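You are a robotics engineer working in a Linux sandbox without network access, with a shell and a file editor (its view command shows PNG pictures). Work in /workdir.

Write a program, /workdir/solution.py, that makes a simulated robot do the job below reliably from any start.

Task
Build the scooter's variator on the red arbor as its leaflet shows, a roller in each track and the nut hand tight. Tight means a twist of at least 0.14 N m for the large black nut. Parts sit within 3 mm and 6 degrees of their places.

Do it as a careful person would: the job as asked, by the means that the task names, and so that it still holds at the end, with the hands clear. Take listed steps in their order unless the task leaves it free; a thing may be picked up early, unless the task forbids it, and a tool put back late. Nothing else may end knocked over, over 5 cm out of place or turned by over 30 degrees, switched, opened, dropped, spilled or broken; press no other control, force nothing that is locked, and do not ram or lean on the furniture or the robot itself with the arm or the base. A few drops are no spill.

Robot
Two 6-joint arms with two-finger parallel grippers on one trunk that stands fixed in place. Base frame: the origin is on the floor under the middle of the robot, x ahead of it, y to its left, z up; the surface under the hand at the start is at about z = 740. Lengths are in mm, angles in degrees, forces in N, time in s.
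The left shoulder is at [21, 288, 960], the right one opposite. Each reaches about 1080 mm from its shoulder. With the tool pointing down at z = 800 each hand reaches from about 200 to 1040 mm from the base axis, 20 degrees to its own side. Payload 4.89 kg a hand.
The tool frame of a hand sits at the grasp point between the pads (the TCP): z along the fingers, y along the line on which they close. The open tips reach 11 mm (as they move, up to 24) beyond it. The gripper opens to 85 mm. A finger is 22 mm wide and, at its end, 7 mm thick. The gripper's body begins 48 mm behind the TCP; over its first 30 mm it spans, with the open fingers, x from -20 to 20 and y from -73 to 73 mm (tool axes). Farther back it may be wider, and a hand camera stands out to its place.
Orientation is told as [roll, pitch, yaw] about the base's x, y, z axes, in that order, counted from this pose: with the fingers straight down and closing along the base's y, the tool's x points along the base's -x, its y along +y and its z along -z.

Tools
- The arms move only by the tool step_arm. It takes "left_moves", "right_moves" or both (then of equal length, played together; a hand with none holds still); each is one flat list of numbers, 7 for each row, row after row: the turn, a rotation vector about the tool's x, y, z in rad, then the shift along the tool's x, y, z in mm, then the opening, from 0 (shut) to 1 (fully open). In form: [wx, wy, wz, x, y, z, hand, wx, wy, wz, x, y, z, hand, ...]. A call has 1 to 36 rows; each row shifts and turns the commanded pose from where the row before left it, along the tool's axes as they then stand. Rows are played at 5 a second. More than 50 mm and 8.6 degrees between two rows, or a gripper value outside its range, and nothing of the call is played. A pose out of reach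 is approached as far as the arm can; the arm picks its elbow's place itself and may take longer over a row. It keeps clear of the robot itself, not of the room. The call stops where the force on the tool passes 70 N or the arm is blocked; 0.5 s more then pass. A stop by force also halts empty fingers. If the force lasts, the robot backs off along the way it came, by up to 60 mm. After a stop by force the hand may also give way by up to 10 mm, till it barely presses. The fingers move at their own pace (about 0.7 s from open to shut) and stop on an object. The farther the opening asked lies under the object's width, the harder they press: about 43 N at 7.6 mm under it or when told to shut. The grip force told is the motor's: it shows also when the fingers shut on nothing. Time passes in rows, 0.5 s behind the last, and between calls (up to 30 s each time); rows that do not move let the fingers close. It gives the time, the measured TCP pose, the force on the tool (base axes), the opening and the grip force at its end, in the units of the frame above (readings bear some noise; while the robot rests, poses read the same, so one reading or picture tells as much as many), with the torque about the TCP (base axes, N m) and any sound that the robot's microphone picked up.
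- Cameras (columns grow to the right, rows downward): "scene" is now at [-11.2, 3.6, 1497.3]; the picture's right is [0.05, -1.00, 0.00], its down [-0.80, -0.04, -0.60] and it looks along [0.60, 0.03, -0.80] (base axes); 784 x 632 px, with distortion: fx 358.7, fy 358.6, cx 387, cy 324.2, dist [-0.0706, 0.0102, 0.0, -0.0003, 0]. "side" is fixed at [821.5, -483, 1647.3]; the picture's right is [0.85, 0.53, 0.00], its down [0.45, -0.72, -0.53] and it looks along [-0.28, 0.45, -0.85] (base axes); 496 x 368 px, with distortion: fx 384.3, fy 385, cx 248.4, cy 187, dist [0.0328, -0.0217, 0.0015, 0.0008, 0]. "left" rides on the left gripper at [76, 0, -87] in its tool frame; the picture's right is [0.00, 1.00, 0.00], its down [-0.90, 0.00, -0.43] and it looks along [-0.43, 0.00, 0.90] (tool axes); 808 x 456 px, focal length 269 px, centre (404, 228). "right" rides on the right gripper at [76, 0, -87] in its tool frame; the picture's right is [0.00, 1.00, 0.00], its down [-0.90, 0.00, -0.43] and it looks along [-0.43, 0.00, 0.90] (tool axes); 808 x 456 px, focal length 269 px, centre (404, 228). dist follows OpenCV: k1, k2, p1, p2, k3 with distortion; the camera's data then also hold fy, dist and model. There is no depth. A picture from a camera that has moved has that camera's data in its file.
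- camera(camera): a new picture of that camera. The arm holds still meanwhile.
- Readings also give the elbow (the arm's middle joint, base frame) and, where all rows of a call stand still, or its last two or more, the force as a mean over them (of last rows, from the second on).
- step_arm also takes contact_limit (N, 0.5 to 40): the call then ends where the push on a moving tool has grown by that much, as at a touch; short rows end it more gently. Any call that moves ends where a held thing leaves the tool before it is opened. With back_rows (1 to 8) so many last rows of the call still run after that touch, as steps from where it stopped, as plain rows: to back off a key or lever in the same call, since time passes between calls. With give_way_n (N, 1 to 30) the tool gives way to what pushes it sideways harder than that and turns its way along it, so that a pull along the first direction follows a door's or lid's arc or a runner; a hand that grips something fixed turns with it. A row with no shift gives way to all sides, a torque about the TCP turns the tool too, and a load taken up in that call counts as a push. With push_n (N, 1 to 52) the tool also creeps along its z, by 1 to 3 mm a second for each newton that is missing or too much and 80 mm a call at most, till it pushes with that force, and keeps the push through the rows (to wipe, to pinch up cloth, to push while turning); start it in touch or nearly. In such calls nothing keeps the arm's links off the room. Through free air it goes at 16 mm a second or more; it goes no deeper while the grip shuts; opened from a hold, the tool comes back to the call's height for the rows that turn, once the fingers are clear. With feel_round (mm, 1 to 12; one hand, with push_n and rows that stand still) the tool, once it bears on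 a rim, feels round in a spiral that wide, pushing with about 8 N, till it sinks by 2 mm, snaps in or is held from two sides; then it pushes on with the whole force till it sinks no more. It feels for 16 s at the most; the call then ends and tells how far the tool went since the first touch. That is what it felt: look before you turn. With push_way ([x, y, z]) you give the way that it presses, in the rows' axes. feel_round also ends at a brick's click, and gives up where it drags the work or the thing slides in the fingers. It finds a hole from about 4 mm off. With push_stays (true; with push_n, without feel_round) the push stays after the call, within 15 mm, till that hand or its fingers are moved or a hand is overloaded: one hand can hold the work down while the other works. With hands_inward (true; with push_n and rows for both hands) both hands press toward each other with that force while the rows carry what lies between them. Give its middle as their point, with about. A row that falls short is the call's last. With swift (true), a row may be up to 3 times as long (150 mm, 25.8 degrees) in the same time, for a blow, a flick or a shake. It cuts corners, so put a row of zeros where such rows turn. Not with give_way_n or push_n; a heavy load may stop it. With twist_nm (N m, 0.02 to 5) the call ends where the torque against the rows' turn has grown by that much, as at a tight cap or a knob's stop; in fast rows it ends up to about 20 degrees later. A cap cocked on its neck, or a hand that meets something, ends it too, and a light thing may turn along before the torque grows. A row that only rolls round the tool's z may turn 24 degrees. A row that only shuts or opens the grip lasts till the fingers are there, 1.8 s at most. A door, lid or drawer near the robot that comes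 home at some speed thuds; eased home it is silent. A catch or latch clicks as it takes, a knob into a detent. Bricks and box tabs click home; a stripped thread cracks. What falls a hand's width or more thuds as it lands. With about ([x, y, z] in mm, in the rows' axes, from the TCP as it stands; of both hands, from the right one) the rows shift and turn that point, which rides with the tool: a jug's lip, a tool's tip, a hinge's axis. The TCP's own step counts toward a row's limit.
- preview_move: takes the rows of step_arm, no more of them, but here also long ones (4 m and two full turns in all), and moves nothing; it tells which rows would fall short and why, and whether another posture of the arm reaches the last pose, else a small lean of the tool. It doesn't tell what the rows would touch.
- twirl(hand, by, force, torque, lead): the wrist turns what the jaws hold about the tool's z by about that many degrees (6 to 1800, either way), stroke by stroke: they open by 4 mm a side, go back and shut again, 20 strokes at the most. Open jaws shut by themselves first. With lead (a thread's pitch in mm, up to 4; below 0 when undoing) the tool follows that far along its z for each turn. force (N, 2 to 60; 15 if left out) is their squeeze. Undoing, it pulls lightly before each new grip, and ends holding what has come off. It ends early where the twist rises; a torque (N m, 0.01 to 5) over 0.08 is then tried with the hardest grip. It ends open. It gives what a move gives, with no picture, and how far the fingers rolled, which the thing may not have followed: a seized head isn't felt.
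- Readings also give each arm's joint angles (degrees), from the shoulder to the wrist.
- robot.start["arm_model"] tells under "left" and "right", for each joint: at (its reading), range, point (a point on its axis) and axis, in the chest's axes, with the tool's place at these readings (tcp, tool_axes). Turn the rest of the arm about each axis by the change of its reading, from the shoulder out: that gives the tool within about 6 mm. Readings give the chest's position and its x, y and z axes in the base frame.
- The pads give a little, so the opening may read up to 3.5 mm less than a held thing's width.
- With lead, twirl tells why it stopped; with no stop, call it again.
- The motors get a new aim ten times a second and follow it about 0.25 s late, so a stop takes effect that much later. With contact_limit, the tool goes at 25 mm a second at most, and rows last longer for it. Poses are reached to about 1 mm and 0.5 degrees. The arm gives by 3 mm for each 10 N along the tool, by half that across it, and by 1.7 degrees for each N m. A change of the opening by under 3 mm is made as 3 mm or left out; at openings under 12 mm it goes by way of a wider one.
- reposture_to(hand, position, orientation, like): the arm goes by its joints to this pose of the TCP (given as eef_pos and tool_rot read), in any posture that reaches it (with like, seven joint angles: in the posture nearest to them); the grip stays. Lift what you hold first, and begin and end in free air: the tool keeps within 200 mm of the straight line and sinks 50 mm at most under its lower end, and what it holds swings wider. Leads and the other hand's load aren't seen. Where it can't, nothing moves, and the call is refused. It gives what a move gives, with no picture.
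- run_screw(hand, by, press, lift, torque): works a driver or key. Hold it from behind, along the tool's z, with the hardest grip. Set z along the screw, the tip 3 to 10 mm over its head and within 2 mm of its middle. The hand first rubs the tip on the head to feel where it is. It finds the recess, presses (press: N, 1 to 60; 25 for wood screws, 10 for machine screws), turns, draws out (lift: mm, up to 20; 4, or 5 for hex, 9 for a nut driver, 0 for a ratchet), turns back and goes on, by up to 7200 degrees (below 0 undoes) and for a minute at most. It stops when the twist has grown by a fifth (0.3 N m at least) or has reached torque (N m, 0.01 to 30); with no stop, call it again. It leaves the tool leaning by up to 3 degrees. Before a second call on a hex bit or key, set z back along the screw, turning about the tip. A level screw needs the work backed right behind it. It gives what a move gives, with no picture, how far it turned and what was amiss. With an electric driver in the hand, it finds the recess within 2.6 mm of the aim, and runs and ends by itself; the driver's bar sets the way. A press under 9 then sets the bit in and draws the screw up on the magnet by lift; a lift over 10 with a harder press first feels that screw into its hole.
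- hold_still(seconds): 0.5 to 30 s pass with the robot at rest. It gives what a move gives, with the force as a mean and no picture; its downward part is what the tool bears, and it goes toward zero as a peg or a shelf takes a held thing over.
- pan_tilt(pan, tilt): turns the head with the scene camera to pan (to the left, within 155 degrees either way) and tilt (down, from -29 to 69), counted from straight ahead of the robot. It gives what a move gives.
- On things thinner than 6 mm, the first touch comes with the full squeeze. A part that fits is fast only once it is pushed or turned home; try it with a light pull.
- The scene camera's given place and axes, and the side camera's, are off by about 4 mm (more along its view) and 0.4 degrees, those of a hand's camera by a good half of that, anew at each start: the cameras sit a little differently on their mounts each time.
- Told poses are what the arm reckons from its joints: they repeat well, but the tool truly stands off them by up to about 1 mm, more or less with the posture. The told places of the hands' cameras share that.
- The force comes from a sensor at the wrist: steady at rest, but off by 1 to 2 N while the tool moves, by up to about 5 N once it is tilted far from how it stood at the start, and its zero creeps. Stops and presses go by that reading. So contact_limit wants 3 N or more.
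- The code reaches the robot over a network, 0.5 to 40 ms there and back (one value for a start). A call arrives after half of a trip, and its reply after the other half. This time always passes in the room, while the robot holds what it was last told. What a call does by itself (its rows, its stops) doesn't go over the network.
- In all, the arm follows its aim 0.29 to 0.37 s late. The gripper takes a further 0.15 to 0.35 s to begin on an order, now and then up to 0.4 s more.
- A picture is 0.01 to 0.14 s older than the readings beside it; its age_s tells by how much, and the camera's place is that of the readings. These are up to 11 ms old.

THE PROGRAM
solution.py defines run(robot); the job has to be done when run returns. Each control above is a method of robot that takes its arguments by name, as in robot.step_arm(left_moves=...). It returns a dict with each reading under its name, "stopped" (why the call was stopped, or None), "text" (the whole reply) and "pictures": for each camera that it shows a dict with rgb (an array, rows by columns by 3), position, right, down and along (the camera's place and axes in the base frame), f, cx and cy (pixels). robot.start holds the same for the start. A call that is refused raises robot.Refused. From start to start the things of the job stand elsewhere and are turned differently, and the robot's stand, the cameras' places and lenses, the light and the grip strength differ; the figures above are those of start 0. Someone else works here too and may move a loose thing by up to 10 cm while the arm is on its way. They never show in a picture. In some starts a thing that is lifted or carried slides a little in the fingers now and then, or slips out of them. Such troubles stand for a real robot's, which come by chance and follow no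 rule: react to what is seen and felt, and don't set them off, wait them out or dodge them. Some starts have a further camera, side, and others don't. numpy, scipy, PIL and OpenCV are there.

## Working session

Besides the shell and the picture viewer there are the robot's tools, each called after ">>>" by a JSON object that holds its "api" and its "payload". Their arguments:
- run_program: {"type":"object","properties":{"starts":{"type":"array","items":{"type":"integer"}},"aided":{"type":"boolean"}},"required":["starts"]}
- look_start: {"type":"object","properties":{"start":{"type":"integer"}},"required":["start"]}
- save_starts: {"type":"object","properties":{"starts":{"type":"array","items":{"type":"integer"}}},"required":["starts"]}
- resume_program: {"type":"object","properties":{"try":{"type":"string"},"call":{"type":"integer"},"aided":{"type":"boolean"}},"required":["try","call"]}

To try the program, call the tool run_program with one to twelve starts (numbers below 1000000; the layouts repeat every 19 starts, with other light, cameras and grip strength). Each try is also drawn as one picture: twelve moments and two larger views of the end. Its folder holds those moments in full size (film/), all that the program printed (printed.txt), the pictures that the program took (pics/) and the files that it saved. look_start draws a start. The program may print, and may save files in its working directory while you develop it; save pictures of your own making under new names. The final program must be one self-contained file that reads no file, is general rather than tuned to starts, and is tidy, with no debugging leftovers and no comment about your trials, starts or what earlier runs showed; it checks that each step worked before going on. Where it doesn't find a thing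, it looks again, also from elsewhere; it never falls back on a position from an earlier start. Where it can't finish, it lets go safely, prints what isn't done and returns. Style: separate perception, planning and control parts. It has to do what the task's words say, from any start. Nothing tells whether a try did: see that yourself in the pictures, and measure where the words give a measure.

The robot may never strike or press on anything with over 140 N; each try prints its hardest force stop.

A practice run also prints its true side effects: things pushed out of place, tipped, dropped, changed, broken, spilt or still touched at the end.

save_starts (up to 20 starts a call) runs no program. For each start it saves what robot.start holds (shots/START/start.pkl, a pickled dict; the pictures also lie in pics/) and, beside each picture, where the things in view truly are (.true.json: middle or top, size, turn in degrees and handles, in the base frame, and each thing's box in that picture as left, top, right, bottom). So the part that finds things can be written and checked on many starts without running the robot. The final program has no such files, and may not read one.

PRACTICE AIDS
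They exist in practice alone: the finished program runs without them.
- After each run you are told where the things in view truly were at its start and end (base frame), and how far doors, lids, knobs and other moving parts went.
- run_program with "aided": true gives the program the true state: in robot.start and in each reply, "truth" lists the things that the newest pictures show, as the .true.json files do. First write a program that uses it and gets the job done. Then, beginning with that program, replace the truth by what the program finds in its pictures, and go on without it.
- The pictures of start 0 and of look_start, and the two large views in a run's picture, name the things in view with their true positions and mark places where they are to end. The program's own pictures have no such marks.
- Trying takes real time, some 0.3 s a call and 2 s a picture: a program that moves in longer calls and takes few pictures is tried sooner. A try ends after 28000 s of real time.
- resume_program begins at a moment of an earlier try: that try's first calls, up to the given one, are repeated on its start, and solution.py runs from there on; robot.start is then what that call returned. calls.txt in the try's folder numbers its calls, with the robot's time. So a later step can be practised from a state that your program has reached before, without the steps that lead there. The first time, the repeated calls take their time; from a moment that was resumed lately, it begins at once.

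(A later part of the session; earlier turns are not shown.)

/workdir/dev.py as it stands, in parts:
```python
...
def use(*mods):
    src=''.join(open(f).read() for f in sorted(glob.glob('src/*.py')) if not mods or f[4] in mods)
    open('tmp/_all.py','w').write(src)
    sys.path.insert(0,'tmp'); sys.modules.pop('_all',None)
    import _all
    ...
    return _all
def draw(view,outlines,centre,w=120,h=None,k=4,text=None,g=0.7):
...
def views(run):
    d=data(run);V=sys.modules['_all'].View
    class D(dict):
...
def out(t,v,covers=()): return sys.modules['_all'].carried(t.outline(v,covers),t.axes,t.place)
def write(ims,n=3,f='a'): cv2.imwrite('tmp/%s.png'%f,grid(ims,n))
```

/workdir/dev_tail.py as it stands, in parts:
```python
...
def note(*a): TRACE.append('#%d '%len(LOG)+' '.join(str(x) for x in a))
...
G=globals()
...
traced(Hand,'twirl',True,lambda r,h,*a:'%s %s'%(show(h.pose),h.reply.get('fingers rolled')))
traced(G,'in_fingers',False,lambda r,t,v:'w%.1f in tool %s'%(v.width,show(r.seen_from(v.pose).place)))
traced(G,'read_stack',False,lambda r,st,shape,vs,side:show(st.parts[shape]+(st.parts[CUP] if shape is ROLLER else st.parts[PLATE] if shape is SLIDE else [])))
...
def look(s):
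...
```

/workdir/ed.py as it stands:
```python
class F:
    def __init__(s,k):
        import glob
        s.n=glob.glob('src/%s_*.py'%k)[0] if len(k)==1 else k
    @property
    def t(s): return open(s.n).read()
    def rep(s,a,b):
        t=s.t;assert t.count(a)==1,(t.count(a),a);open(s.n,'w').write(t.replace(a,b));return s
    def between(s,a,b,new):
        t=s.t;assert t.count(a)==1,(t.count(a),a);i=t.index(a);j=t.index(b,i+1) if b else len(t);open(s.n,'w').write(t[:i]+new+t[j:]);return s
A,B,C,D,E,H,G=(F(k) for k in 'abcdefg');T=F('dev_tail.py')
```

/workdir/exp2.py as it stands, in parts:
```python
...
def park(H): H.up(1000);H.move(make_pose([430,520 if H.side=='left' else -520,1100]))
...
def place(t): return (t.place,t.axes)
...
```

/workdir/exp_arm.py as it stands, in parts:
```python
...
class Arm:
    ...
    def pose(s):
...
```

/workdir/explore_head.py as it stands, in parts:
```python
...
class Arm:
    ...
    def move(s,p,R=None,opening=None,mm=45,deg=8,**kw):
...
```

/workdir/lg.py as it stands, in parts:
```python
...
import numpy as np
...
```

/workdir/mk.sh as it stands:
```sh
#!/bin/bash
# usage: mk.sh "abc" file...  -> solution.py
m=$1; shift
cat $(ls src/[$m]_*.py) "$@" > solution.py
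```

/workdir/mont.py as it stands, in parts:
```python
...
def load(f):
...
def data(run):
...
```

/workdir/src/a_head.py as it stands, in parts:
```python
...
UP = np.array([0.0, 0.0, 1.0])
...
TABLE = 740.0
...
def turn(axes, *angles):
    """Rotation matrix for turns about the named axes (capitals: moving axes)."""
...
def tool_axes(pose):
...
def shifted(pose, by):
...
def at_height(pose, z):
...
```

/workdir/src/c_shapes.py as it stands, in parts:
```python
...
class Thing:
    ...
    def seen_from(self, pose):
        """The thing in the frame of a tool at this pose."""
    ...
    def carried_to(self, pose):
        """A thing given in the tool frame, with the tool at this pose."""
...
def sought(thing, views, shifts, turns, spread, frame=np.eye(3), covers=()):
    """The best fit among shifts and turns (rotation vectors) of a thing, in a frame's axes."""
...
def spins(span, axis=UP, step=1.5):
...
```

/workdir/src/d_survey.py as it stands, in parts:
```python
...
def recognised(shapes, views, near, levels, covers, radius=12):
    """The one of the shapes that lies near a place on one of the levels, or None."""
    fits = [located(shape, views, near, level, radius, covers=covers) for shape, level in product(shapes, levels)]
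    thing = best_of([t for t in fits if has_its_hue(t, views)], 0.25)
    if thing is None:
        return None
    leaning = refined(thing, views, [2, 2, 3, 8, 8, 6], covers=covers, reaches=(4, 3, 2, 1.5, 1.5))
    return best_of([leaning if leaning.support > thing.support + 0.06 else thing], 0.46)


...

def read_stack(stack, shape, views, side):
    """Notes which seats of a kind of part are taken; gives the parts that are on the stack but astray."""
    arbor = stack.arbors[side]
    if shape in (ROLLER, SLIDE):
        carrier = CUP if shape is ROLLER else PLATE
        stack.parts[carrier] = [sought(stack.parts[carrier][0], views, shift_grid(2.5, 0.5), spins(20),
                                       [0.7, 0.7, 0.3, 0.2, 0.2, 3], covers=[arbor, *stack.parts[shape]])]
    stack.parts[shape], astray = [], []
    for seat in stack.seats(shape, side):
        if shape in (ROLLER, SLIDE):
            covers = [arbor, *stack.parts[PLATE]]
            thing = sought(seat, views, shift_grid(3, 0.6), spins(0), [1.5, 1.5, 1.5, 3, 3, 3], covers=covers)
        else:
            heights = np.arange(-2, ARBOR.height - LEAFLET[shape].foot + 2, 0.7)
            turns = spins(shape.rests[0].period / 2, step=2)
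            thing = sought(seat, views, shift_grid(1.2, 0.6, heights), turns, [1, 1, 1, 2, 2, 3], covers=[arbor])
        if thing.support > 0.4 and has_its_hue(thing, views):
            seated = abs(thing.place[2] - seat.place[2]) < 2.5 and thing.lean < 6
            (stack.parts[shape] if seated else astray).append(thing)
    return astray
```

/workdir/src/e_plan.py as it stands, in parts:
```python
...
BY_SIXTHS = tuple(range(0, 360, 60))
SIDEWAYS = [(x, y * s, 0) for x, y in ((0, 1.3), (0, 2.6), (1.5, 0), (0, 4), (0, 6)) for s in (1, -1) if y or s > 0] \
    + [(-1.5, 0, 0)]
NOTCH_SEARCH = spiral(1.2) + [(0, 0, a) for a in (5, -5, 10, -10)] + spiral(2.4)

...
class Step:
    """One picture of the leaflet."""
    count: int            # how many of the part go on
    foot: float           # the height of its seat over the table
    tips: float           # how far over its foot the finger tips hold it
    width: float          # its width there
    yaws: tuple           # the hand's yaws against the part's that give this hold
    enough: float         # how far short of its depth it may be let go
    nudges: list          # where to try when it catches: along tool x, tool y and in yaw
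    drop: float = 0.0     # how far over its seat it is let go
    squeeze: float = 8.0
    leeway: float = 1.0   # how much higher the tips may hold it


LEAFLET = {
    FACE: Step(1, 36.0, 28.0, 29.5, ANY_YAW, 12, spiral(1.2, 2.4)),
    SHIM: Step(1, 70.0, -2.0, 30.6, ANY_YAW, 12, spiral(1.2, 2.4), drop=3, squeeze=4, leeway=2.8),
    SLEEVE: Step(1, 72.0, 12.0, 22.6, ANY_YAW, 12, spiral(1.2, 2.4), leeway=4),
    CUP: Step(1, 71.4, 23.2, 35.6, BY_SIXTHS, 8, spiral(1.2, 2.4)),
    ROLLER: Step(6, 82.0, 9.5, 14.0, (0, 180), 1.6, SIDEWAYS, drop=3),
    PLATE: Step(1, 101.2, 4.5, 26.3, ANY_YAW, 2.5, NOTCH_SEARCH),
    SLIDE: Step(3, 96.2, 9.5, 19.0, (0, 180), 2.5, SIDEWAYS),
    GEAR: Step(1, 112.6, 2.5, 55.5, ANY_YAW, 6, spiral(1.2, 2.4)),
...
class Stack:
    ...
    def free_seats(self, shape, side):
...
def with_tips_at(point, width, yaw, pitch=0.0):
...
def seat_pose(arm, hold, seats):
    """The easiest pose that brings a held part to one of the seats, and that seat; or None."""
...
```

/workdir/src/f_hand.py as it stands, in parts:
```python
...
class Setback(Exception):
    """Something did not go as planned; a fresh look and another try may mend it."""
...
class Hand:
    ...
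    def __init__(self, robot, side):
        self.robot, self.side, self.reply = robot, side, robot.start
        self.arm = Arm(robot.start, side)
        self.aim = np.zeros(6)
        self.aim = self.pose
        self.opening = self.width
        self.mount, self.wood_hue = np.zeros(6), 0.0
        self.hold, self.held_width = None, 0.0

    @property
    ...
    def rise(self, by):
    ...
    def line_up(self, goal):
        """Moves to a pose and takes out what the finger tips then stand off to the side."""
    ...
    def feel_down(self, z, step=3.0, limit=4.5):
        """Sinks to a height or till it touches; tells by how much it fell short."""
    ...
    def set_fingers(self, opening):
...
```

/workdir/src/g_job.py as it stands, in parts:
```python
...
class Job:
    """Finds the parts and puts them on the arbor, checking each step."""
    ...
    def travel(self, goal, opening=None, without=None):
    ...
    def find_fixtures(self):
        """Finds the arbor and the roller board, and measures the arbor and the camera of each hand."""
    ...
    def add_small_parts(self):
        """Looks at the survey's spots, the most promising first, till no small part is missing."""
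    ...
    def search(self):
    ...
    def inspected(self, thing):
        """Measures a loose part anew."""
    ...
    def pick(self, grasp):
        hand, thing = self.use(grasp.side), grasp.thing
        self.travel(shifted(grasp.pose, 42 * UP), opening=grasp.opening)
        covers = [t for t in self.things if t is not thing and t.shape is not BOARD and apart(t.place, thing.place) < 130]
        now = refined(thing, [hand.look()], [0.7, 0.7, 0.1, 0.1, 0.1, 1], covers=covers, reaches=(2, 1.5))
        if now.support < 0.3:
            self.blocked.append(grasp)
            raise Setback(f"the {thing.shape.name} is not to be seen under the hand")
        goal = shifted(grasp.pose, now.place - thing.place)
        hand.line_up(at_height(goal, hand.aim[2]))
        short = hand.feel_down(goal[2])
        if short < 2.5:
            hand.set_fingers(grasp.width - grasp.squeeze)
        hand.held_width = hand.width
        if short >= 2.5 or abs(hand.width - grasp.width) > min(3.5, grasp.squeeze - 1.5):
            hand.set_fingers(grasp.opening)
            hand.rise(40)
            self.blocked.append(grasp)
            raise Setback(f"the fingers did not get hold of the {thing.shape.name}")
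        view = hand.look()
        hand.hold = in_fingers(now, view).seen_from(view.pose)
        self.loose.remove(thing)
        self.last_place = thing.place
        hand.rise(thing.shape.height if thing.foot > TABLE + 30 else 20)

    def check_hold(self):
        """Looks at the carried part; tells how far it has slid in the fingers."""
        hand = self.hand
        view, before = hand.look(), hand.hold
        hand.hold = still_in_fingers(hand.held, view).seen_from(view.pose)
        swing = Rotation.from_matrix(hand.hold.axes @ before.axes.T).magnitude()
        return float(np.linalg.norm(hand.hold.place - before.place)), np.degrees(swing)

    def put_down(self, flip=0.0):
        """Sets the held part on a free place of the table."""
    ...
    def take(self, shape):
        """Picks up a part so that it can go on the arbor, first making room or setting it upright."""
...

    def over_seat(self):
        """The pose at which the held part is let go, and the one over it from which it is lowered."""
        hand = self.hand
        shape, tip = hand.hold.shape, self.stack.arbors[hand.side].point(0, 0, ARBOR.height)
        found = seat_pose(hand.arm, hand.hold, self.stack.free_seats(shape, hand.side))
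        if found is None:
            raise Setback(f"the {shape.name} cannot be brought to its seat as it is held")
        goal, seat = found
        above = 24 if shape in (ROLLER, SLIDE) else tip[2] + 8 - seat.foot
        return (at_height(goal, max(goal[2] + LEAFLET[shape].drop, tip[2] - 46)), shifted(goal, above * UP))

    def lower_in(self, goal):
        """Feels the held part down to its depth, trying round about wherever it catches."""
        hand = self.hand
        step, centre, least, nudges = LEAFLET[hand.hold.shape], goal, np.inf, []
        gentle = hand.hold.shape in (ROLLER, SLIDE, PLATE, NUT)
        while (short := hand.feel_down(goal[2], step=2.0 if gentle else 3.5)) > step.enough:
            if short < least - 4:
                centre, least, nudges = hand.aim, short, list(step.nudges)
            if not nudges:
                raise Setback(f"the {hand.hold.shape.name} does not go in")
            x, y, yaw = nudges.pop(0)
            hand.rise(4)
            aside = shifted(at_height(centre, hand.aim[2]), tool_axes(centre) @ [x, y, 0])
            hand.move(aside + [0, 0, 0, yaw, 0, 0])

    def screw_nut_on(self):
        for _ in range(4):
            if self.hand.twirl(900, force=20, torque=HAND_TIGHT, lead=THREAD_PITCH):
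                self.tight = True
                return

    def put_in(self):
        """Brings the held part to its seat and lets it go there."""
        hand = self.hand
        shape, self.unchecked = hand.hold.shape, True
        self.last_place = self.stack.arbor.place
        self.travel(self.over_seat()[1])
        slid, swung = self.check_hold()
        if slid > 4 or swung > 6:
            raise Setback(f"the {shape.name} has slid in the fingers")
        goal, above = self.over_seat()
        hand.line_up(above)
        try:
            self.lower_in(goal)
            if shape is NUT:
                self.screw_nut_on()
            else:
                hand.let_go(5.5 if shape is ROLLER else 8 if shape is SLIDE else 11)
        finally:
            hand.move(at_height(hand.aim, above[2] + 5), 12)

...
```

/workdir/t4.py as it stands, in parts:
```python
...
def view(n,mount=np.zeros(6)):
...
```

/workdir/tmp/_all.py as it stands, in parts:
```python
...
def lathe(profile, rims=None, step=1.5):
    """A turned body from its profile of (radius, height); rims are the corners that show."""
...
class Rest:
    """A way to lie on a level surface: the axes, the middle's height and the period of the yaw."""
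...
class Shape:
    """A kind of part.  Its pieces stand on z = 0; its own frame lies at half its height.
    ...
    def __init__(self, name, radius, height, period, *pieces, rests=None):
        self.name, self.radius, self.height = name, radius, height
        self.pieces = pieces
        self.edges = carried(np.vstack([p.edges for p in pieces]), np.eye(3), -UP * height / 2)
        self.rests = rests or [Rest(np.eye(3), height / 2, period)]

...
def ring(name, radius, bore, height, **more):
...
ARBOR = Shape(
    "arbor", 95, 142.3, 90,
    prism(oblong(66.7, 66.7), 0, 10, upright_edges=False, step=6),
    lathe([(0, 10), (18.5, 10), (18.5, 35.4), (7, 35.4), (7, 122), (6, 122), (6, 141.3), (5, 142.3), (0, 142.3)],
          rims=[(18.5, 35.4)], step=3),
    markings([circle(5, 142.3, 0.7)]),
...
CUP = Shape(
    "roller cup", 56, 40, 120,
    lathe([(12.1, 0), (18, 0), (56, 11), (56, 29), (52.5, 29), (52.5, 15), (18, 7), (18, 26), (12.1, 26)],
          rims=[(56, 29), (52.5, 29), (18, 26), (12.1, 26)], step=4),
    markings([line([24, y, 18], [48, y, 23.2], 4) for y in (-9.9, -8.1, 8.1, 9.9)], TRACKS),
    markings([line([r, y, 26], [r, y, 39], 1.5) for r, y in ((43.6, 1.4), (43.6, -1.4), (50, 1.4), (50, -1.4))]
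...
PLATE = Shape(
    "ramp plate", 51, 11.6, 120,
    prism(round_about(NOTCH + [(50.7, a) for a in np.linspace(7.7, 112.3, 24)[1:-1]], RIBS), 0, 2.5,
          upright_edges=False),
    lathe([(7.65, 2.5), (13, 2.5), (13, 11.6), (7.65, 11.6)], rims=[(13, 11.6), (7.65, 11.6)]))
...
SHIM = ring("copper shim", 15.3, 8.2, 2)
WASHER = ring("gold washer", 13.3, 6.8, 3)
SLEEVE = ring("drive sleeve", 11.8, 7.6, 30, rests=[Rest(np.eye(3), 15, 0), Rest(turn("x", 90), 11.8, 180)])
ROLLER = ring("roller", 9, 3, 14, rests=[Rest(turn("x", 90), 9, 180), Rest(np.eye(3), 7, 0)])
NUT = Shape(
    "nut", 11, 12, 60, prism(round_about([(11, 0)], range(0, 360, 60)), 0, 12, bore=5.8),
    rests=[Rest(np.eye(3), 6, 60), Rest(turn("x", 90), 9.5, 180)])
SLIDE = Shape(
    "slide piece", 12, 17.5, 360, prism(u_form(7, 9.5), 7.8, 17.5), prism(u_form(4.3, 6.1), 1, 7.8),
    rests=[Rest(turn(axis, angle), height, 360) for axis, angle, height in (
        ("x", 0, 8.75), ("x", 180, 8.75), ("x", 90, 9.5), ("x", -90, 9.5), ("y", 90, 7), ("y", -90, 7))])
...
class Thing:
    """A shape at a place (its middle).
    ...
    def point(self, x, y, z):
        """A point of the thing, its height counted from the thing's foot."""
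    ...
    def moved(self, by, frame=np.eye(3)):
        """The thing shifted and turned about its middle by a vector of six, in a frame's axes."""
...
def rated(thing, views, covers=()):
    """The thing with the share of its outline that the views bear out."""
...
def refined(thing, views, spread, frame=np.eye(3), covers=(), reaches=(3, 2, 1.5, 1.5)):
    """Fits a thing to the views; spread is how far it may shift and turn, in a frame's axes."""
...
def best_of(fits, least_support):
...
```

```bash
cd /workdir && python lg.py 019_start0 207-217 303-308 ; python lg.py 019_start13 283-288 348-353; python - <<'E'
import pickle
start,log,calls=pickle.load(open('/workdir/runs/019_start0/log.pkl','rb'))
print([ (i,r['taken']) for i,(n,k,r) in enumerate(log) if 'taken' in r][:3])
E
```

```text
207 step_ r 14 op43.5 {'contact_limit': 4.5} 291.4 [428.7, 73.8, 790.5] [0.1, -0.1, 41.4] F [0.5, 0.8, 0.3] w 43.7 g 0.0  
208 step_ r 3 op21.5 {} 293.9 [429.2, 74.1, 793.7] [0.1, -0.3, 41.1] F [1.6, -1.2, 6.5] w 28.1 g 33.9  
209 step_ r 1 op21.5 {} 294.7 [429.2, 74.1, 793.7] [0.0, -0.3, 41.1] F [1.4, -0.4, 6.4] w 28.1 g 33.3  
210 cam right
211 step_ r 2 op21.5 {} 295.8 [428.0, 73.9, 810.5] [0.1, -0.2, 41.1] F [0.7, 0.1, -2.6] w 28.1 g 33.2  
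212 step_ r 12 op21.5 {} 298.8 [591.8, -7.9, 943.8] [0.2, -0.4, 30.3] F [0.2, 0.9, -2.5] w 28.1 g 33.7  
213 step_ r 1 op21.5 {} 299.6 [591.6, -7.7, 943.8] [0.2, -0.4, 30.3] F [0.1, 0.5, -2.0] w 28.1 g 33.7  
214 cam right
215 step_ r 1 op21.5 {} 300.6 [591.6, -7.7, 943.8] [0.2, -0.4, 30.3] F [0.3, 0.7, -2.1] w 28.1 g 33.7  
216 step_ r 31 op21.5 {'contact_limit': 4.5} 302.2 [591.8, -7.6, 924.7] [0.2, -0.4, 30.3] F [0.6, 1.0, -0.1] w 18.1 g 0.2 stopped in row 6 (right hand): the held thing left the tool; the commanded pose is now the 
217 step_ r 3 op21.5 {} 303.4 [591.8, -7.6, 949.1] [0.2, -0.4, 30.3] F [1.2, 0.4, -0.2] w 21.5 g 0.0  
303 step_ l 15 op45.6 {'contact_limit': 4.5} 434.8 [426.0, 347.7, 785.3] [-0.2, 0.0, -15.1] F [0.8, 0.2, -1.0] w 45.1 g 0.1  
304 step_ l 3 op27.6 {} 437.2 [425.7, 347.6, 785.8] [-0.1, 0.0, -15.1] F [0.7, 0.6, 0.1] w 35.1 g 41.8  
305 step_ l 1 op27.6 {} 438.1 [425.7, 347.6, 785.8] [-0.1, 0.0, -15.1] F [0.5, 0.5, -0.4] w 35.1 g 42.5  
306 cam left
307 step_ l 2 op27.6 {} 439.2 [425.6, 347.9, 806.6] [-0.1, 0.0, -15.1] F [0.8, 0.6, -1.2] w 35.1 g 0.2  
308 step_ l 20 op27.6 {} 439.8 [425.8, 348.0, 809.8] [-0.1, 0.0, -15.1] F [0.0, -0.1, -1.7] w 28.1 g 0.7 stopped in row 1 (left hand): the held thing left the tool; the commanded pose is now the  
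283 step_ l 14 op45.6 {'contact_limit': 4.5} 421.8 [548.9, 323.2, 785.9] [-0.1, 0.0, 30.5] F [0.3, 0.0, 0.6] w 46.0 g 0.0  
284 step_ l 3 op27.6 {} 423.4 [548.8, 323.3, 785.9] [-0.1, 0.0, 30.5] F [0.3, -0.4, 0.9] w 35.3 g 21.5  
285 step_ l 1 op27.6 {} 424.2 [548.8, 323.3, 785.9] [-0.1, 0.0, 30.5] F [0.8, -0.4, 0.9] w 35.3 g 21.3  
286 cam left
287 step_ l 2 op27.6 {} 425.3 [548.8, 323.5, 805.5] [-0.1, 0.1, 30.5] F [1.0, 0.2, -3.1] w 35.3 g 21.5  
288 step_ l 19 op27.6 {} 428.4 [606.6, 57.5, 915.3] [0.0, 0.0, -33.3] F [0.6, -0.1, -0.1] w 27.9 g 0.0 stopped in row 14 (left hand): the held thing left the tool; the commanded pose is now the 
348 step_ r 15 op45.6 {'contact_limit': 4.5} 498.0 [599.4, 97.7, 787.0] [0.0, -0.2, 38.4] F [0.3, 0.2, -0.7] w 45.1 g 0.1  
349 step_ r 3 op27.6 {} 499.6 [599.4, 97.7, 787.0] [0.1, -0.2, 38.4] F [-0.1, 0.3, -0.5] w 35.3 g 20.0  
350 step_ r 1 op27.6 {} 500.4 [599.4, 97.7, 787.0] [0.1, -0.2, 38.4] F [0.2, 0.2, -0.4] w 35.3 g 19.8  
351 cam right
352 step_ r 2 op27.6 {} 501.6 [599.4, 97.2, 806.6] [0.0, -0.2, 38.4] F [0.5, 0.2, -3.0] w 35.3 g 19.6  
353 step_ r 10 op27.6 {} 504.2 [627.9, -39.2, 936.6] [0.3, -0.4, 4.0] F [0.2, 0.7, -3.5] w 35.3 g 20.1  
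[(4, ''), (7, ''), (10, '')]
```

```bash
cd /workdir && cat mont.py && python - <<'E'
from mont import *
for r in ('011_start0','013_start0','017_start0'):
    d=data(r);print(r,list(d['pics']),[k for k in d if k!='pics']); print(list(next(iter(d['pics'].values()))))
E
```

```text
import pickle,cv2,numpy as np
def crop(im,cx,cy,w,h,k):
    M=np.array([[k,0,-(cx-w/2)*k],[0,k,-(cy-h/2)*k]],float)
    return cv2.warpAffine(im,M,(int(w*k),int(h*k)),flags=cv2.INTER_CUBIC)
def grid(ims,n):
    h=max(i.shape[0] for i in ims);w=max(i.shape[1] for i in ims)
    ims=[cv2.copyMakeBorder(i if i.ndim==3 else cv2.cvtColor(i,cv2.COLOR_GRAY2BGR),0,h-i.shape[0],0,w-i.shape[1],0) for i in ims]
    while len(ims)%n: ims.append(ims[0]*0)
    return np.vstack([np.hstack(ims[i:i+n]) for i in range(0,len(ims),n)])
def load(f):
    r=pickle.load(open(f,'rb'));return list(r['pictures'].values())[0]
def gam(im,g=0.7): return (255*(im/255.)**g).astype(np.uint8)
def data(run):
    d=pickle.load(open(f'runs/{run}/data.pkl','rb'))
    for p in d['pics'].values(): p['rgb']=cv2.imdecode(p['rgb'],1)
    return d
def bgr(p): return p['rgb'][::-1,::-1,::-1].copy()
011_start0 ['roller0_0', 'roller0_1', 'roller_held0', 'hover0', 'roller_in0', 'roller1_0', 'roller1_1', 'roller_held1', 'hover1', 'roller_in1', 'roller2_0', 'roller2_1', 'roller_held2', 'hover2', 'roller_in2', 'roller3_0', 'roller3_1', 'roller_held3', 'hover3', 'roller_in3', 'roller4_0', 'roller4_1', 'roller_held4', 'hover4', 'roller_in4', 'roller5_0', 'roller5_1', 'roller_held5', 'hover5', 'roller_in5', 'rollers_on'] []
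['position', 'right', 'down', 'along', 'f', 'cx', 'cy', 'age_s', 'rgb', 'pose', 'width', 'side', 'mount', 'truth']
013_start0 ['hover0', 'hover1', 'hover2', 'hover3', 'hover4', 'hover5', 'rollers_on', 'cupL', 'plate0', 'plate1', 'plate_held', 'plate_in0', 'plate_in1', 'plate_on', 'plate_on1', 'plate_on2'] []
['position', 'right', 'down', 'along', 'f', 'cx', 'cy', 'age_s', 'rgb', 'pose', 'width', 'side', 'mount', 'truth']
017_start0 ['cupL', 'plate0', 'plate1', 'plate_held', 'slide_held0', 'hover0', 'slide_in0', 'slide_on0', 'slide_held1', 'hover1', 'slide_in1', 'slide_on1', 'slide_held2', 'hover2', 'slide_in2', 'slide_on2', 'washer0', 'washer1', 'gear0', 'gear1', 'gear_held', 'gear_in', 'gear_on', 'washer_held', 'washer_in', 'washer_on', 'nut0', 'nut1', 'nut_held', 'nut_over', 'nut_in', 'done'] []
['position', 'right', 'down', 'along', 'f', 'cx', 'cy', 'age_s', 'rgb', 'pose', 'width', 'side', 'mount', 'truth']
```

```bash
cd /workdir && cat > t13.py <<'E'
from dev import *
M=use()
V=views('011_start0');ims=[]
for n in ('roller0_0','roller0_1','roller_held0','hover0','hover2','roller_in2'):
    v=V[n]
    tt=min((t for t in v.truth if 'roller w' in t['name']),key=lambda t:np.linalg.norm(np.array(t['centre'][:2])-v.pose[:2]))
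    yaw=v.pose[3] if 'hover' in n or '_in' in n else -4
    t=Thing(ROLLER,np.array(tt['centre']),turn('z',yaw)@ROLLER.rests[0].axes)
    t=refined(t,[v],[1,1,.1,.1,.1,.1])
    ims+=[draw(v,[],t.place,70,k=4,text=n,g=0.8),draw(v,[out(t,v)],t.place,70,k=4,text='%.2f %s'%(t.support,(t.place-tt['centre']).round(1)),g=0.8)]
write(ims,4)
E
python t13.py
```

```text
(no output)
```

View /workdir/tmp/a.png

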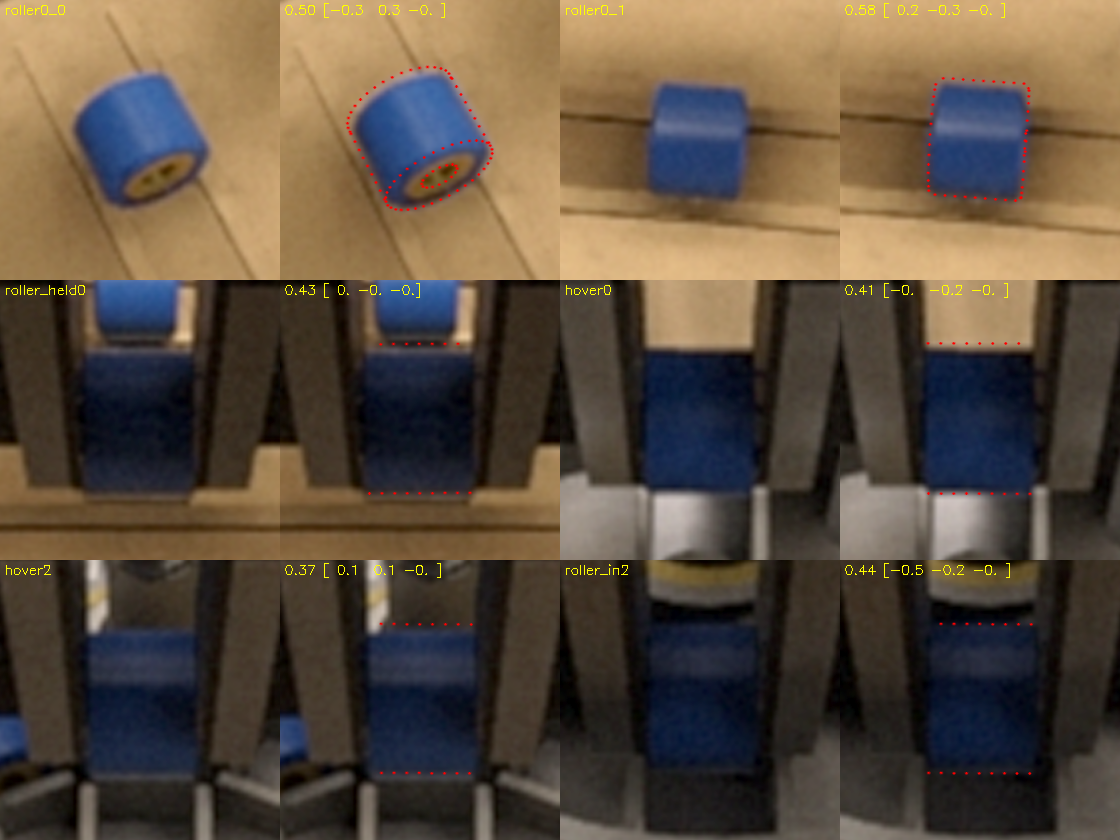

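```bash
cd /workdir && cat > t13.py <<'E'
from dev import *
M=use()
V=views('011_start0');ims=[]
def mk(r,c,core,h=14,bore=3,rims=None):
    return Shape('roller',9,h,0,lathe([(bore,0),(r-c,0),(r,c),(r,h-c),(r-c,h),(bore,h)],rims=[(q,z) for z,e in((0,1),(h,-1)) for q,z in((core,z),(r-c*.3,z+e*c*.3))]),rests=ROLLER.rests)
def ev(sh):
    S=[];Z=[];H=[]
    for k in range(6):
        vs=[V['roller%d_%d'%(k,i)] for i in(0,1)];v=V['roller_held%d'%k]
        tt=min((t for t in vs[0].truth if 'roller w' in t['name']),key=lambda t:np.linalg.norm(np.array(t['centre'][:2])-v.pose[:2]))
        t=Thing(sh,np.array(tt['centre']),turn('z',-4)@ROLLER.rests[0].axes)
        t=refined(t,vs,[2,2,2,.1,.1,5]);S.append(t.support);Z.append([*(t.place-tt['centre']),t.yaw])
        H.append(refined(t,[v],[2,2,.1,.1,.1,.1]).support)
    return np.mean(S).round(3),np.mean(H).round(3),np.mean(Z,0).round(2),np.std(Z,0).round(2)
print(ev(ROLLER))
for a in [(9,1,6),(8.8,1,6),(8.6,1,6),(8.8,.5,6),(8.8,1.5,6),(8.8,1,5.5),(8.8,1,6.4),(8.7,1,6.2,13.6),(8.7,1,6.2,14),(8.7,1,6.2,14.4)]: print(a,ev(mk(*a)))
E
python t13.py
```

```text
(np.float64(0.557), np.float64(0.246), array([ 0.47,  0.13, -1.91, -3.92]), array([0.33, 0.24, 0.18, 0.96]))
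(9, 1, 6) (np.float64(0.673), np.float64(0.2), array([ 0.13,  0.13, -0.95, -4.66]), array([0.3 , 0.24, 0.18, 0.53]))
(8.8, 1, 6) (np.float64(0.698), np.float64(0.183), array([-0.01,  0.13, -0.57, -4.67]), array([0.34, 0.23, 0.18, 0.25]))
(8.6, 1, 6) (np.float64(0.714), np.float64(0.184), array([-0.1 ,  0.1 , -0.26, -4.76]), array([0.34, 0.22, 0.17, 0.29]))
(8.8, 0.5, 6) (np.float64(0.671), np.float64(0.228), array([ 0.17,  0.09, -1.13, -4.49]), array([0.33, 0.24, 0.13, 0.71]))
(8.8, 1.5, 6) (np.float64(0.703), np.float64(0.154), array([-0.12,  0.1 , -0.26, -4.91]), array([0.33, 0.23, 0.2 , 0.32]))
(8.8, 1, 5.5) (np.float64(0.688), np.float64(0.207), array([-0.04,  0.14, -0.54, -4.53]), array([0.34, 0.23, 0.2 , 0.35]))
(8.8, 1, 6.4) (np.float64(0.701), np.float64(0.172), array([-0.01,  0.12, -0.59, -4.79]), array([0.34, 0.21, 0.18, 0.19]))
(8.7, 1, 6.2, 13.6) (np.float64(0.695), np.float64(0.154), array([-0.2 , -0.03,  0.01, -4.79]), array([0.34, 0.21, 0.18, 0.29]))
(8.7, 1, 6.2, 14) (np.float64(0.703), np.float64(0.17), array([-0.06,  0.1 , -0.41, -4.75]), array([0.35, 0.21, 0.19, 0.21]))
(8.7, 1, 6.2, 14.4) (np.float64(0.691), np.float64(0.171), array([ 0.13,  0.19, -0.99, -4.46]), array([0.33, 0.22, 0.12, 0.28]))
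```

```bash
cd /workdir && python - <<'E'
from ed import *
C.rep('''        self.name, self.radius, self.height = name, radius, height
''','''        self.name, self.radius, self.height, self.round = name, radius, height, period == 0
''')
C.rep('''ROLLER = ring("roller", 9, 3, 14, rests=[Rest(turn("x", 90), 9, 180), Rest(np.eye(3), 7, 0)])
''','''ROLLER = Shape(
    "roller", 9, 14, 0,
    lathe([(3, 0), (7.7, 0), (8.7, 1), (8.7, 13), (7.7, 14), (3, 14)],
          rims=[(6.1, 0), (8.35, 0.3), (8.35, 13.7), (6.1, 14)]),
    rests=[Rest(turn("x", 90), 9, 180), Rest(np.eye(3), 7, 0)])
''')
D.between('''    leaning = refined(thing''','def read_stack','''    leaning = refined(thing, views, [2.5, 2.5, 2.5, 8, 8, 0 if thing.shape.round else 8], thing.axes, covers,
                      reaches=(4, 3, 2, 1.5, 1.5))
    return best_of([leaning if leaning.support > thing.support + 0.06 else thing], 0.46)


def in_fingers(thing, view, twist):
    """Where a thing has come to be between fingers that have closed on it, twisted against its flats."""
    frame = tool_axes(view.pose)
    thing = thing.moved(np.array([*frame[:, 1] * -thing.seen_from(view.pose).place[1], 0, 0, twist]))
    span = 16 if thing.shape in (CUP, PLATE) else 0
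    return sought(thing, [view], np.outer(np.arange(-1.5, 1.6, 0.5), frame[:, 0]), spins(span),
                  [0.8, 0.8, 0.15, 0.2, 0.2, span / 5])


def still_in_fingers(thing, view, first_view):
    """Where a carried thing is now: as it was, unless the picture has changed so as to show that it has slid."""
    frame = tool_axes(view.pose)
    steady = refined(thing, [view], [0.3, 0.3, 0.3, 0.1, 0.1, 0.1], frame, reaches=(1.5, 1.5))
    sinks = np.outer(np.arange(-9, 1.1, 0.5), frame[2])
    shifts = (sinks[:, None] + np.outer(np.arange(-2, 2.1, 0.5), [1, 0, 0])).reshape(-1, 3)
    swing = 0 if thing.shape.round and abs(thing.axes[:, 2] @ frame[:, 1]) > 0.9 else 24
    slid = sought(thing, [view], shifts, spins(swing, [0, 1, 0], 3), [1, 0.5, 1.5, 0.1, swing / 6, 0.1], frame)
    at_first = [rated(t.seen_from(view.pose).carried_to(first_view.pose), [first_view]).support for t in (slid, steady)]
    return slid if slid.support - steady.support > 0.12 + max(at_first[0] - at_first[1], 0) else steady


''')
G.rep('''        view = hand.look()
        hand.hold = in_fingers(now, view).seen_from(view.pose)
''','''        view = hand.first_view = hand.look()
        hand.hold = in_fingers(replace(now, axes=thing.axes), view, view.pose[3] - goal[3]).seen_from(view.pose)
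''')
G.rep('still_in_fingers(hand.held, view)','still_in_fingers(hand.held, view, hand.first_view)')
H.rep('''        self.hold, self.held_width = None, 0.0
''','''        self.hold, self.held_width, self.first_view = None, 0.0, None
''')
T.rep("lambda r,t,v:'w%.1f in tool","lambda r,t,v,*a:'w%.1f in tool")
E.between('SIDEWAYS = ','NOTCH_SEARCH','''SIDEWAYS = [(0, y * s, 0) for y in (1.2, 2.4) for s in (1, -1)]
ROUND_RIB = [(x, y, 0) for x, y in ((-1, 0), (1, 0), (0, 1), (0, -1), (-1, 1.3), (-1, -1.3), (1, 1), (1, -1))]
''')
E.rep("(0, 180), 2.5, SIDEWAYS)","(0, 180), 2.5, ROUND_RIB)")
E.rep("along tool x, tool y and in yaw","along the seat's x and y, and in yaw")
G.between('    def over_seat','    def screw_nut_on','''    def over_seat(self):
        """The held part's seat, the pose at which it is let go, and the one from which it is lowered."""
        hand = self.hand
        shape, tip = hand.hold.shape, self.stack.arbors[hand.side].point(0, 0, ARBOR.height)
        found = seat_pose(hand.arm, hand.hold, self.stack.free_seats(shape, hand.side))
        if found is None:
            raise Setback(f"the {shape.name} cannot be brought to its seat as it is held")
        goal, seat = found
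        above = 24 if shape in (ROLLER, SLIDE) else tip[2] + 8 - seat.foot
        return seat, at_height(goal, max(goal[2] + LEAFLET[shape].drop, tip[2] - 46)), shifted(goal, above * UP)

    def lower_in(self, seat, goal):
        """Feels the held part down to its depth, trying round about wherever it catches."""
        hand = self.hand
        step, centre, least, nudges = LEAFLET[seat.shape], goal, np.inf, []
        gentle = seat.shape in (ROLLER, SLIDE, PLATE, NUT)
        while (short := hand.feel_down(goal[2], step=2.0 if gentle else 3.5)) > step.enough:
            if short < least - 4:
                centre, least, nudges = hand.aim, short, list(step.nudges)
            if not nudges:
                raise Setback(f"the {seat.shape.name} does not go in")
            x, y, yaw = nudges.pop(0)
            hand.rise(4)
            aside = shifted(at_height(centre, hand.aim[2]), turn("z", seat.yaw) @ [x, y, 0])
            hand.line_up(aside + [0, 0, 0, yaw, 0, 0])

''')
G.rep('self.travel(self.over_seat()[1])','self.travel(self.over_seat()[2])')
G.rep('        goal, above = self.over_seat()','        seat, goal, above = self.over_seat()')
G.rep('self.lower_in(goal)','self.lower_in(seat, goal)')
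E
cat > x_ring.py <<'E'

def build(self):
    self.park(); self.hand=self.hands['left']; self.find_fixtures()
    self.add_small_parts()
    arms=[self.hands['right'].arm]
    for shape in (WASHER,SHIM):
        self.take(shape); thing=self.put_down()
        for press,stages in [(0,(-4,)),(2,(-4,)),(4,(-4,)),(0,(1.5,-1.6)),(2,(1.5,-1.6)),(4,(1.5,-1.6)),(2,(1,-2.5)),(2,(2,-1)),(8,(1.5,-1.6)),(8,(-4,))]:
            try:
                thing=self.inspected(thing)
                hand=self.use('right');w=LEAFLET[shape].width
                goal=with_tips_at(np.array([*thing.place[:2],TABLE]),w+7,0)
                self.travel(shifted(goal,20*UP),opening=w+7);hand.line_up(shifted(goal,8*UP))
                hand.feel_down(goal[2]-4,step=1.0,limit=3)
                st=lambda:'z%.1f F%.1f w%.1f g%.1f'%(hand.pose[2],hand.reply['right_force'][2],hand.width,hand.reply['right_grip_force'])
                if press: hand.move(shifted(hand.aim,-press*UP))
                s=[st()]
                for d in stages:
                    try: hand.set_fingers(w+d)
                    except Setback: s.append('X')
                    s.append(st())
                try:
                    hand.move(at_height(hand.aim,goal[2]+15),4);s.append(st())
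                    hand.move(shifted(hand.aim,[0,60,0]),30);hand.move(shifted(hand.aim,[0,-60,0]),30);s.append(st())
                except Setback: s.append('X')
                hand.look()
                tr=[(t['centre'],t['tilt']) for t in TRUTH['now'] if shape.name[-4:] in t['name']]
                note('RES',shape.name,press,stages,' | '.join(s),tr)
                if hand.reply['right_grip_force']>2: hand.move(at_height(hand.aim,goal[2]+1.5),4)
                hand.set_fingers(w+12);hand.rise(30)
            except Setback as e:
                self.search(); thing=next(t for t in self.loose if t.shape is shape)
Job.build=build
E
./mk.sh a-g dev_tail.py x_ring.py && python -c "import solution"
```

```text
(no output)
```

>>> {"api": "run_program", "payload": {"starts": [1,13], "aided": true}}

```text
start 1: the program ran to its end; ended at 243 s after 165 calls; force stops 0; side effects: none; picture: runs/020_start1/film.png
truly, at the start (base frame, mm): vaned pulley face middle [519.0, 95.0, 757.0], turned 141.0 degrees; ribbed roller cup middle [579.0, 277.0, 760.0], turned 85.0 degrees; notched ramp plate middle [736.0, 134.0, 746.0], turned 85.0 degrees; starter gear middle [790.0, 310.0, 745.0], turned 46.0 degrees; wide copper shim middle [753.0, -231.0, 760.0], turned -90.0 degrees; steel drive sleeve middle [726.0, -125.0, 755.0], turned -52.0 degrees; gold washer middle [754.0, -334.0, 760.0], turned -90.0 degrees; blue roller weight middle [575.0, -238.0, 759.0], turned 0.0 degrees; blue roller weight middle [576.0, -308.0, 759.0], turned 0.0 degrees; blue roller weight middle [576.0, -378.0, 759.0], turned 0.0 degrees; blue roller weight middle [625.0, -237.0, 759.0], turned 0.0 degrees; blue roller weight middle [626.0, -307.0,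 759.0], turned 0.0 degrees; blue roller weight middle [626.0, -377.0, 759.0], turned 0.0 degrees; cream slide piece middle [773.0, -39.0, 749.0], turned -3.0 degrees; cream slide piece middle [843.0, -331.0, 749.0], turned 145.0 degrees; cream slide piece middle [400.0, -243.0, 749.0], turned -91.0 degrees
truly, at the end (base frame, mm): vaned pulley face middle [519.0, 95.0, 757.0], turned 141.0 degrees; ribbed roller cup middle [579.0, 277.0, 760.0], turned 85.0 degrees; notched ramp plate middle [736.0, 134.0, 746.0], turned 85.0 degrees; starter gear middle [790.0, 310.0, 745.0], turned 46.0 degrees; wide copper shim middle [753.0, -231.0, 760.0], turned -90.0 degrees; steel drive sleeve middle [726.0, -125.0, 755.0], turned -52.0 degrees; gold washer middle [754.0, -335.0, 760.0], turned -90.0 degrees; blue roller weight middle [575.0, -238.0, 759.0], turned 0.0 degrees; blue roller weight middle [576.0, -308.0, 759.0], turned 0.0 degrees; blue roller weight middle [576.0, -378.0, 759.0], turned 0.0 degrees; blue roller weight middle [625.0, -237.0, 759.0], turned 0.0 degrees; blue roller weight middle [626.0, -307.0, 759.0], turned 0.0 degrees; blue roller weight middle [626.0, -377.0, 759.0], turned 0.0 degrees; cream slide piece middle [773.0, -39.0, 749.0], turned -3.0 degrees; cream slide piece middle [843.0, -331.0, 749.0], turned 145.0 degrees; cream slide piece middle [400.0, -243.0, 749.0], turned -91.0 degrees
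Stopped: the fingers did not get hold of the gold washer
Not done: pulley face, copper shim, drive sleeve, roller cup, roller, ramp plate, slide piece, starter gear, gold washer, nut, tightening the nut
calls 165 real 262 cpu 30 {'ste': 199, 'cam': 33} setbacks [' the fingers did not get hold of the gold washer']

start 13: the program ran to its end; ended at 795 s after 592 calls; force stops 0; side effects: none; picture: runs/020_start13/film.png
truly, at the start (base frame, mm): vaned pulley face middle [571.0, 137.0, 757.0], turned -179.0 degrees; ribbed roller cup middle [549.0, 324.0, 760.0], turned -120.0 degrees; notched ramp plate middle [753.0, -2.0, 746.0], turned -173.0 degrees; starter gear middle [712.0, 212.0, 745.0], turned -75.0 degrees; wide copper shim middle [764.0, -189.0, 760.0], turned -86.0 degrees; steel drive sleeve middle [533.0, -93.0, 751.0], turned -86.0 degrees; gold washer middle [771.0, -292.0, 760.0], turned -86.0 degrees; blue roller weight middle [587.0, -206.0, 759.0], turned 4.0 degrees; blue roller weight middle [592.0, -276.0, 759.0], turned 4.0 degrees; blue roller weight middle [597.0, -346.0, 759.0], turned 4.0 degrees; blue roller weight middle [637.0, -203.0, 759.0], turned 4.0 degrees; blue roller weight middle [642.0, -272.0, 759.0], turned 4.0 degrees; blue roller weight middle [647.0, -342.0, 759.0], turned 4.0 degrees; cream slide piece middle [603.0, -230.0, 759.0], turned 4.0 degrees; cream slide piece middle [864.0, -313.0, 749.0], turned 111.0 degrees; cream slide piece middle [529.0, -380.0, 749.0], turned 156.0 degrees
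truly, at the end (base frame, mm): vaned pulley face middle [571.0, 137.0, 757.0], turned -179.0 degrees; ribbed roller cup middle [549.0, 324.0, 760.0], turned -120.0 degrees; notched ramp plate middle [753.0, -2.0, 746.0], turned -173.0 degrees; starter gear middle [712.0, 212.0, 745.0], turned -75.0 degrees; wide copper shim middle [766.0, -108.0, 741.0], turned -92.0 degrees; steel drive sleeve middle [533.0, -93.0, 751.0], turned -86.0 degrees; gold washer middle [847.0, -432.0, 741.0], turned -33.0 degrees; blue roller weight middle [587.0, -206.0, 759.0], turned 4.0 degrees; blue roller weight middle [592.0, -276.0, 759.0], turned 4.0 degrees; blue roller weight middle [597.0, -346.0, 759.0], turned 4.0 degrees; blue roller weight middle [637.0, -203.0, 759.0], turned 4.0 degrees; blue roller weight middle [642.0, -272.0, 759.0], turned 4.0 degrees; blue roller weight middle [647.0, -342.0, 759.0], turned 4.0 degrees; cream slide piece middle [603.0, -230.0, 759.0], turned 4.0 degrees; cream slide piece middle [864.0, -313.0, 749.0], turned 111.0 degrees; cream slide piece middle [529.0, -380.0, 749.0], turned 156.0 degrees
Not done: pulley face, copper shim, drive sleeve, roller cup, roller, ramp plate, slide piece, starter gear, gold washer, nut, tightening the nut
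calls 592 real 902 cpu 40 {'ste': 794, 'cam': 70} setbacks [' the right arm did not get there', ' the right arm did not get there', ' the right arm did not get there', ' the right arm did not get there', ' the right arm did not get there', ' the right arm did not get there', ' the right arm did not get there', ' the right arm did not get there']
```

```bash
cd /workdir && grep RES runs/020_start13/trace.txt | cut -c1-250; tail -4 runs/020_start1/trace.txt; python lg.py 020_start1 161-163
```

```text
#185 RES gold washer 0 (-4,) z763.6 F0.5 w34.0 g0.1 | z764.0 F2.3 w26.9 g17.7 | z777.8 F0.1 w26.9 g17.5 | z777.8 F-0.3 w26.9 g17.5 [([847.0, -431.0, 755.0], 0)]
#205 RES gold washer 2 (-4,) z763.4 F3.7 w34.0 g0.1 | z764.0 F5.5 w26.9 g16.0 | z776.9 F-1.3 w26.9 g13.8 | z776.1 F-0.5 w26.9 g14.4 [([847.0, -431.0, 753.0], 0)]
#226 RES gold washer 4 (-4,) z763.5 F7.7 w34.4 g0.5 | z764.0 F8.8 w26.9 g14.2 | z774.4 F-0.5 w26.9 g14.4 | z774.2 F-0.7 w26.9 g14.2 [([847.0, -432.0, 752.0], 0)]
#247 RES gold washer 0 (1.5, -1.6) z763.5 F0.0 w33.2 g0.0 | z763.9 F1.3 w28.3 g0.3 | z764.2 F2.0 w26.9 g17.7 | z777.6 F-0.5 w26.9 g17.6 | z777.6 F-1.2 w26.9 g17.7 [([847.0, -431.0, 755.0], 0)]
#268 RES gold washer 2 (1.5, -1.6) z763.4 F4.1 w34.0 g0.1 | z763.9 F4.4 w27.5 g0.1 | z764.0 F5.4 w26.5 g14.9 | z776.0 F-0.3 w26.5 g14.9 | z776.1 F-0.6 w26.5 g15.2 [([846.0, -430.0, 753.0], 0)]
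#289 RES gold washer 4 (1.5, -1.6) z763.5 F8.5 w34.0 g0.1 | z764.0 F8.5 w28.3 g0.0 | z764.0 F9.9 w26.5 g14.6 | z774.1 F-0.6 w26.5 g14.1 | z774.2 F-0.3 w26.5 g14.4 [([846.0, -431.0, 751.0], 0)]
#311 RES gold washer 2 (1, -2.5) z763.5 F4.3 w34.0 g0.4 | z764.2 F5.4 w27.5 g0.2 | z764.3 F6.1 w26.5 g14.3 | z776.1 F-1.2 w26.5 g15.1 | z776.8 F-1.2 w26.5 g14.3 [([846.0, -432.0, 754.0], 0)]
#334 RES gold washer 2 (2, -1) z763.6 F3.4 w34.0 g0.1 | z764.2 F4.7 w27.5 g0.0 | X | z764.3 F0.1 w26.5 g2.0 | z777.6 F-0.1 w26.5 g2.0 | z777.5 F-0.1 w26.5 g1.8 [([846.0, -431.0, 755.0], 0)]
#355 RES gold washer 8 (1.5, -1.6) z761.8 F11.2 w41.6 g1.4 | X | z764.4 F0.3 w26.5 g1.7 | z764.4 F1.7 w26.5 g26.0 | z777.1 F-1.1 w26.5 g26.4 | z776.9 F-0.9 w26.5 g26.4 [([847.0, -432.0, 754.0], 0)]
#376 RES gold washer 8 (-4,) z763.6 F15.4 w34.0 g1.6 | z764.2 F17.3 w26.5 g18.2 | z770.4 F-0.9 w26.5 g17.3 | z770.1 F-1.3 w26.5 g17.9 [([847.0, -432.0, 747.0], 0)]
#414 RES copper shim 0 (-4,) z763.1 F1.2 w38.0 g0.0 | z766.1 F6.1 w23.5 g1.5 | X [([766.0, -104.0, 741.0], 0)]
#433 RES copper shim 2 (-4,) z763.1 F3.0 w38.0 g0.1 | z764.0 F4.6 w30.4 g7.7 | X [([766.0, -105.0, 741.0], 0)]
#452 RES copper shim 4 (-4,) z763.3 F7.7 w38.0 g0.2 | z764.9 F11.6 w28.8 g15.7 | X [([766.0, -104.0, 741.0], 0)]
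#473 RES copper shim 0 (1.5, -1.6) z763.4 F0.9 w37.6 g0.0 | z764.1 F1.6 w31.5 g0.0 | X | z764.6 F1.5 w30.0 g1.1 | z777.4 F-1.6 w29.2 g0.1 | z776.9 F0.0 w29.2 g0.1 [([766.0, -104.0, 741.0], 0)]
#493 RES copper shim 2 (1.5, -1.6) z762.8 F4.5 w38.4 g0.8 | z763.8 F5.2 w32.3 g0.1 | X | z765.9 F1.3 w28.3 g0.1 | z776.1 F-0.4 w28.3 g0.0 | z776.8 F-0.6 w28.3 g0.0 [([766.0, -106.0, 741.0], 0)]
#512 RES copper shim 4 (1.5, -1.6) z763.0 F8.2 w38.4 g0.0 | z763.6 F9.6 w32.3 g0.3 | z765.2 F11.4 w30.9 g1.1 | X [([766.0, -106.0, 741.0], 0)]
#534 RES copper shim 2 (1, -2.5) z763.0 F3.7 w38.0 g0.1 | z763.7 F5.5 w31.9 g0.0 | X | z765.7 F2.2 w28.8 g0.1 | z777.2 F-0.2 w28.8 g0.0 | z776.9 F-0.5 w28.8 g0.0 [([766.0, -107.0, 741.0], 0)]
#552 RES copper shim 2 (2, -1) z763.1 F4.3 w37.6 g0.9 | z764.1 F4.9 w30.4 g4.4 | z766.4 F9.4 w19.9 g0.5 | X [([766.0, -108.0, 741.0], 0)]
#572 RES copper shim 8 (1.5, -1.6) z762.9 F15.8 w38.9 g2.1 | z764.0 F11.9 w30.4 g0.1 | z764.1 F17.3 w30.0 g25.8 | X [([766.0, -108.0, 741.0], 0)]
#589 RES copper shim 8 (-4,) z761.4 F13.2 w46.0 g2.3 | z763.9 F16.4 w30.4 g17.5 | X [([766.0, -108.0, 741.0], 0)]
#156   examine [[753.7, -334.3, 760.2]] -> <washer [753.7, -334.6, 760.2] y-0.0 l0.0 s0.68 ~ld washer[-0.3, -0.6, 0.2] y-90 t0> 
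#156 pick [{r [753.7, -334.6, 783.4, -0.0, 0.0] w27/41 c1.4 f0}]
#161   feel_down [783.4] -> -0.2 [753.4, -333.9, 783.2, -0.0, 0.1, 0.0] F[-0.4, 0.2, 0.6] w40.7
#164 SETBACK the fingers did not get hold of the gold washer
161 step_ r 15 op40.6 {'contact_limit': 4.5} 233.6 [753.4, -333.9, 783.2] [0.0, 0.1, 0.0] F [-0.4, 0.2, 0.6] w 40.7 g 0.1  
162 step_ r 3 op22.6 {} 235.5 [753.6, -334.5, 785.7] [0.0, 0.0, 0.0] F [-1.1, 0.7, 5.4] w 19.1 g 1.3  
163 step_ r 3 op40.6 {} 237.8 [753.6, -334.5, 785.8] [0.0, 0.0, 0.0] F [0.0, 0.4, 0.0] w 40.7 g 0.1  
```

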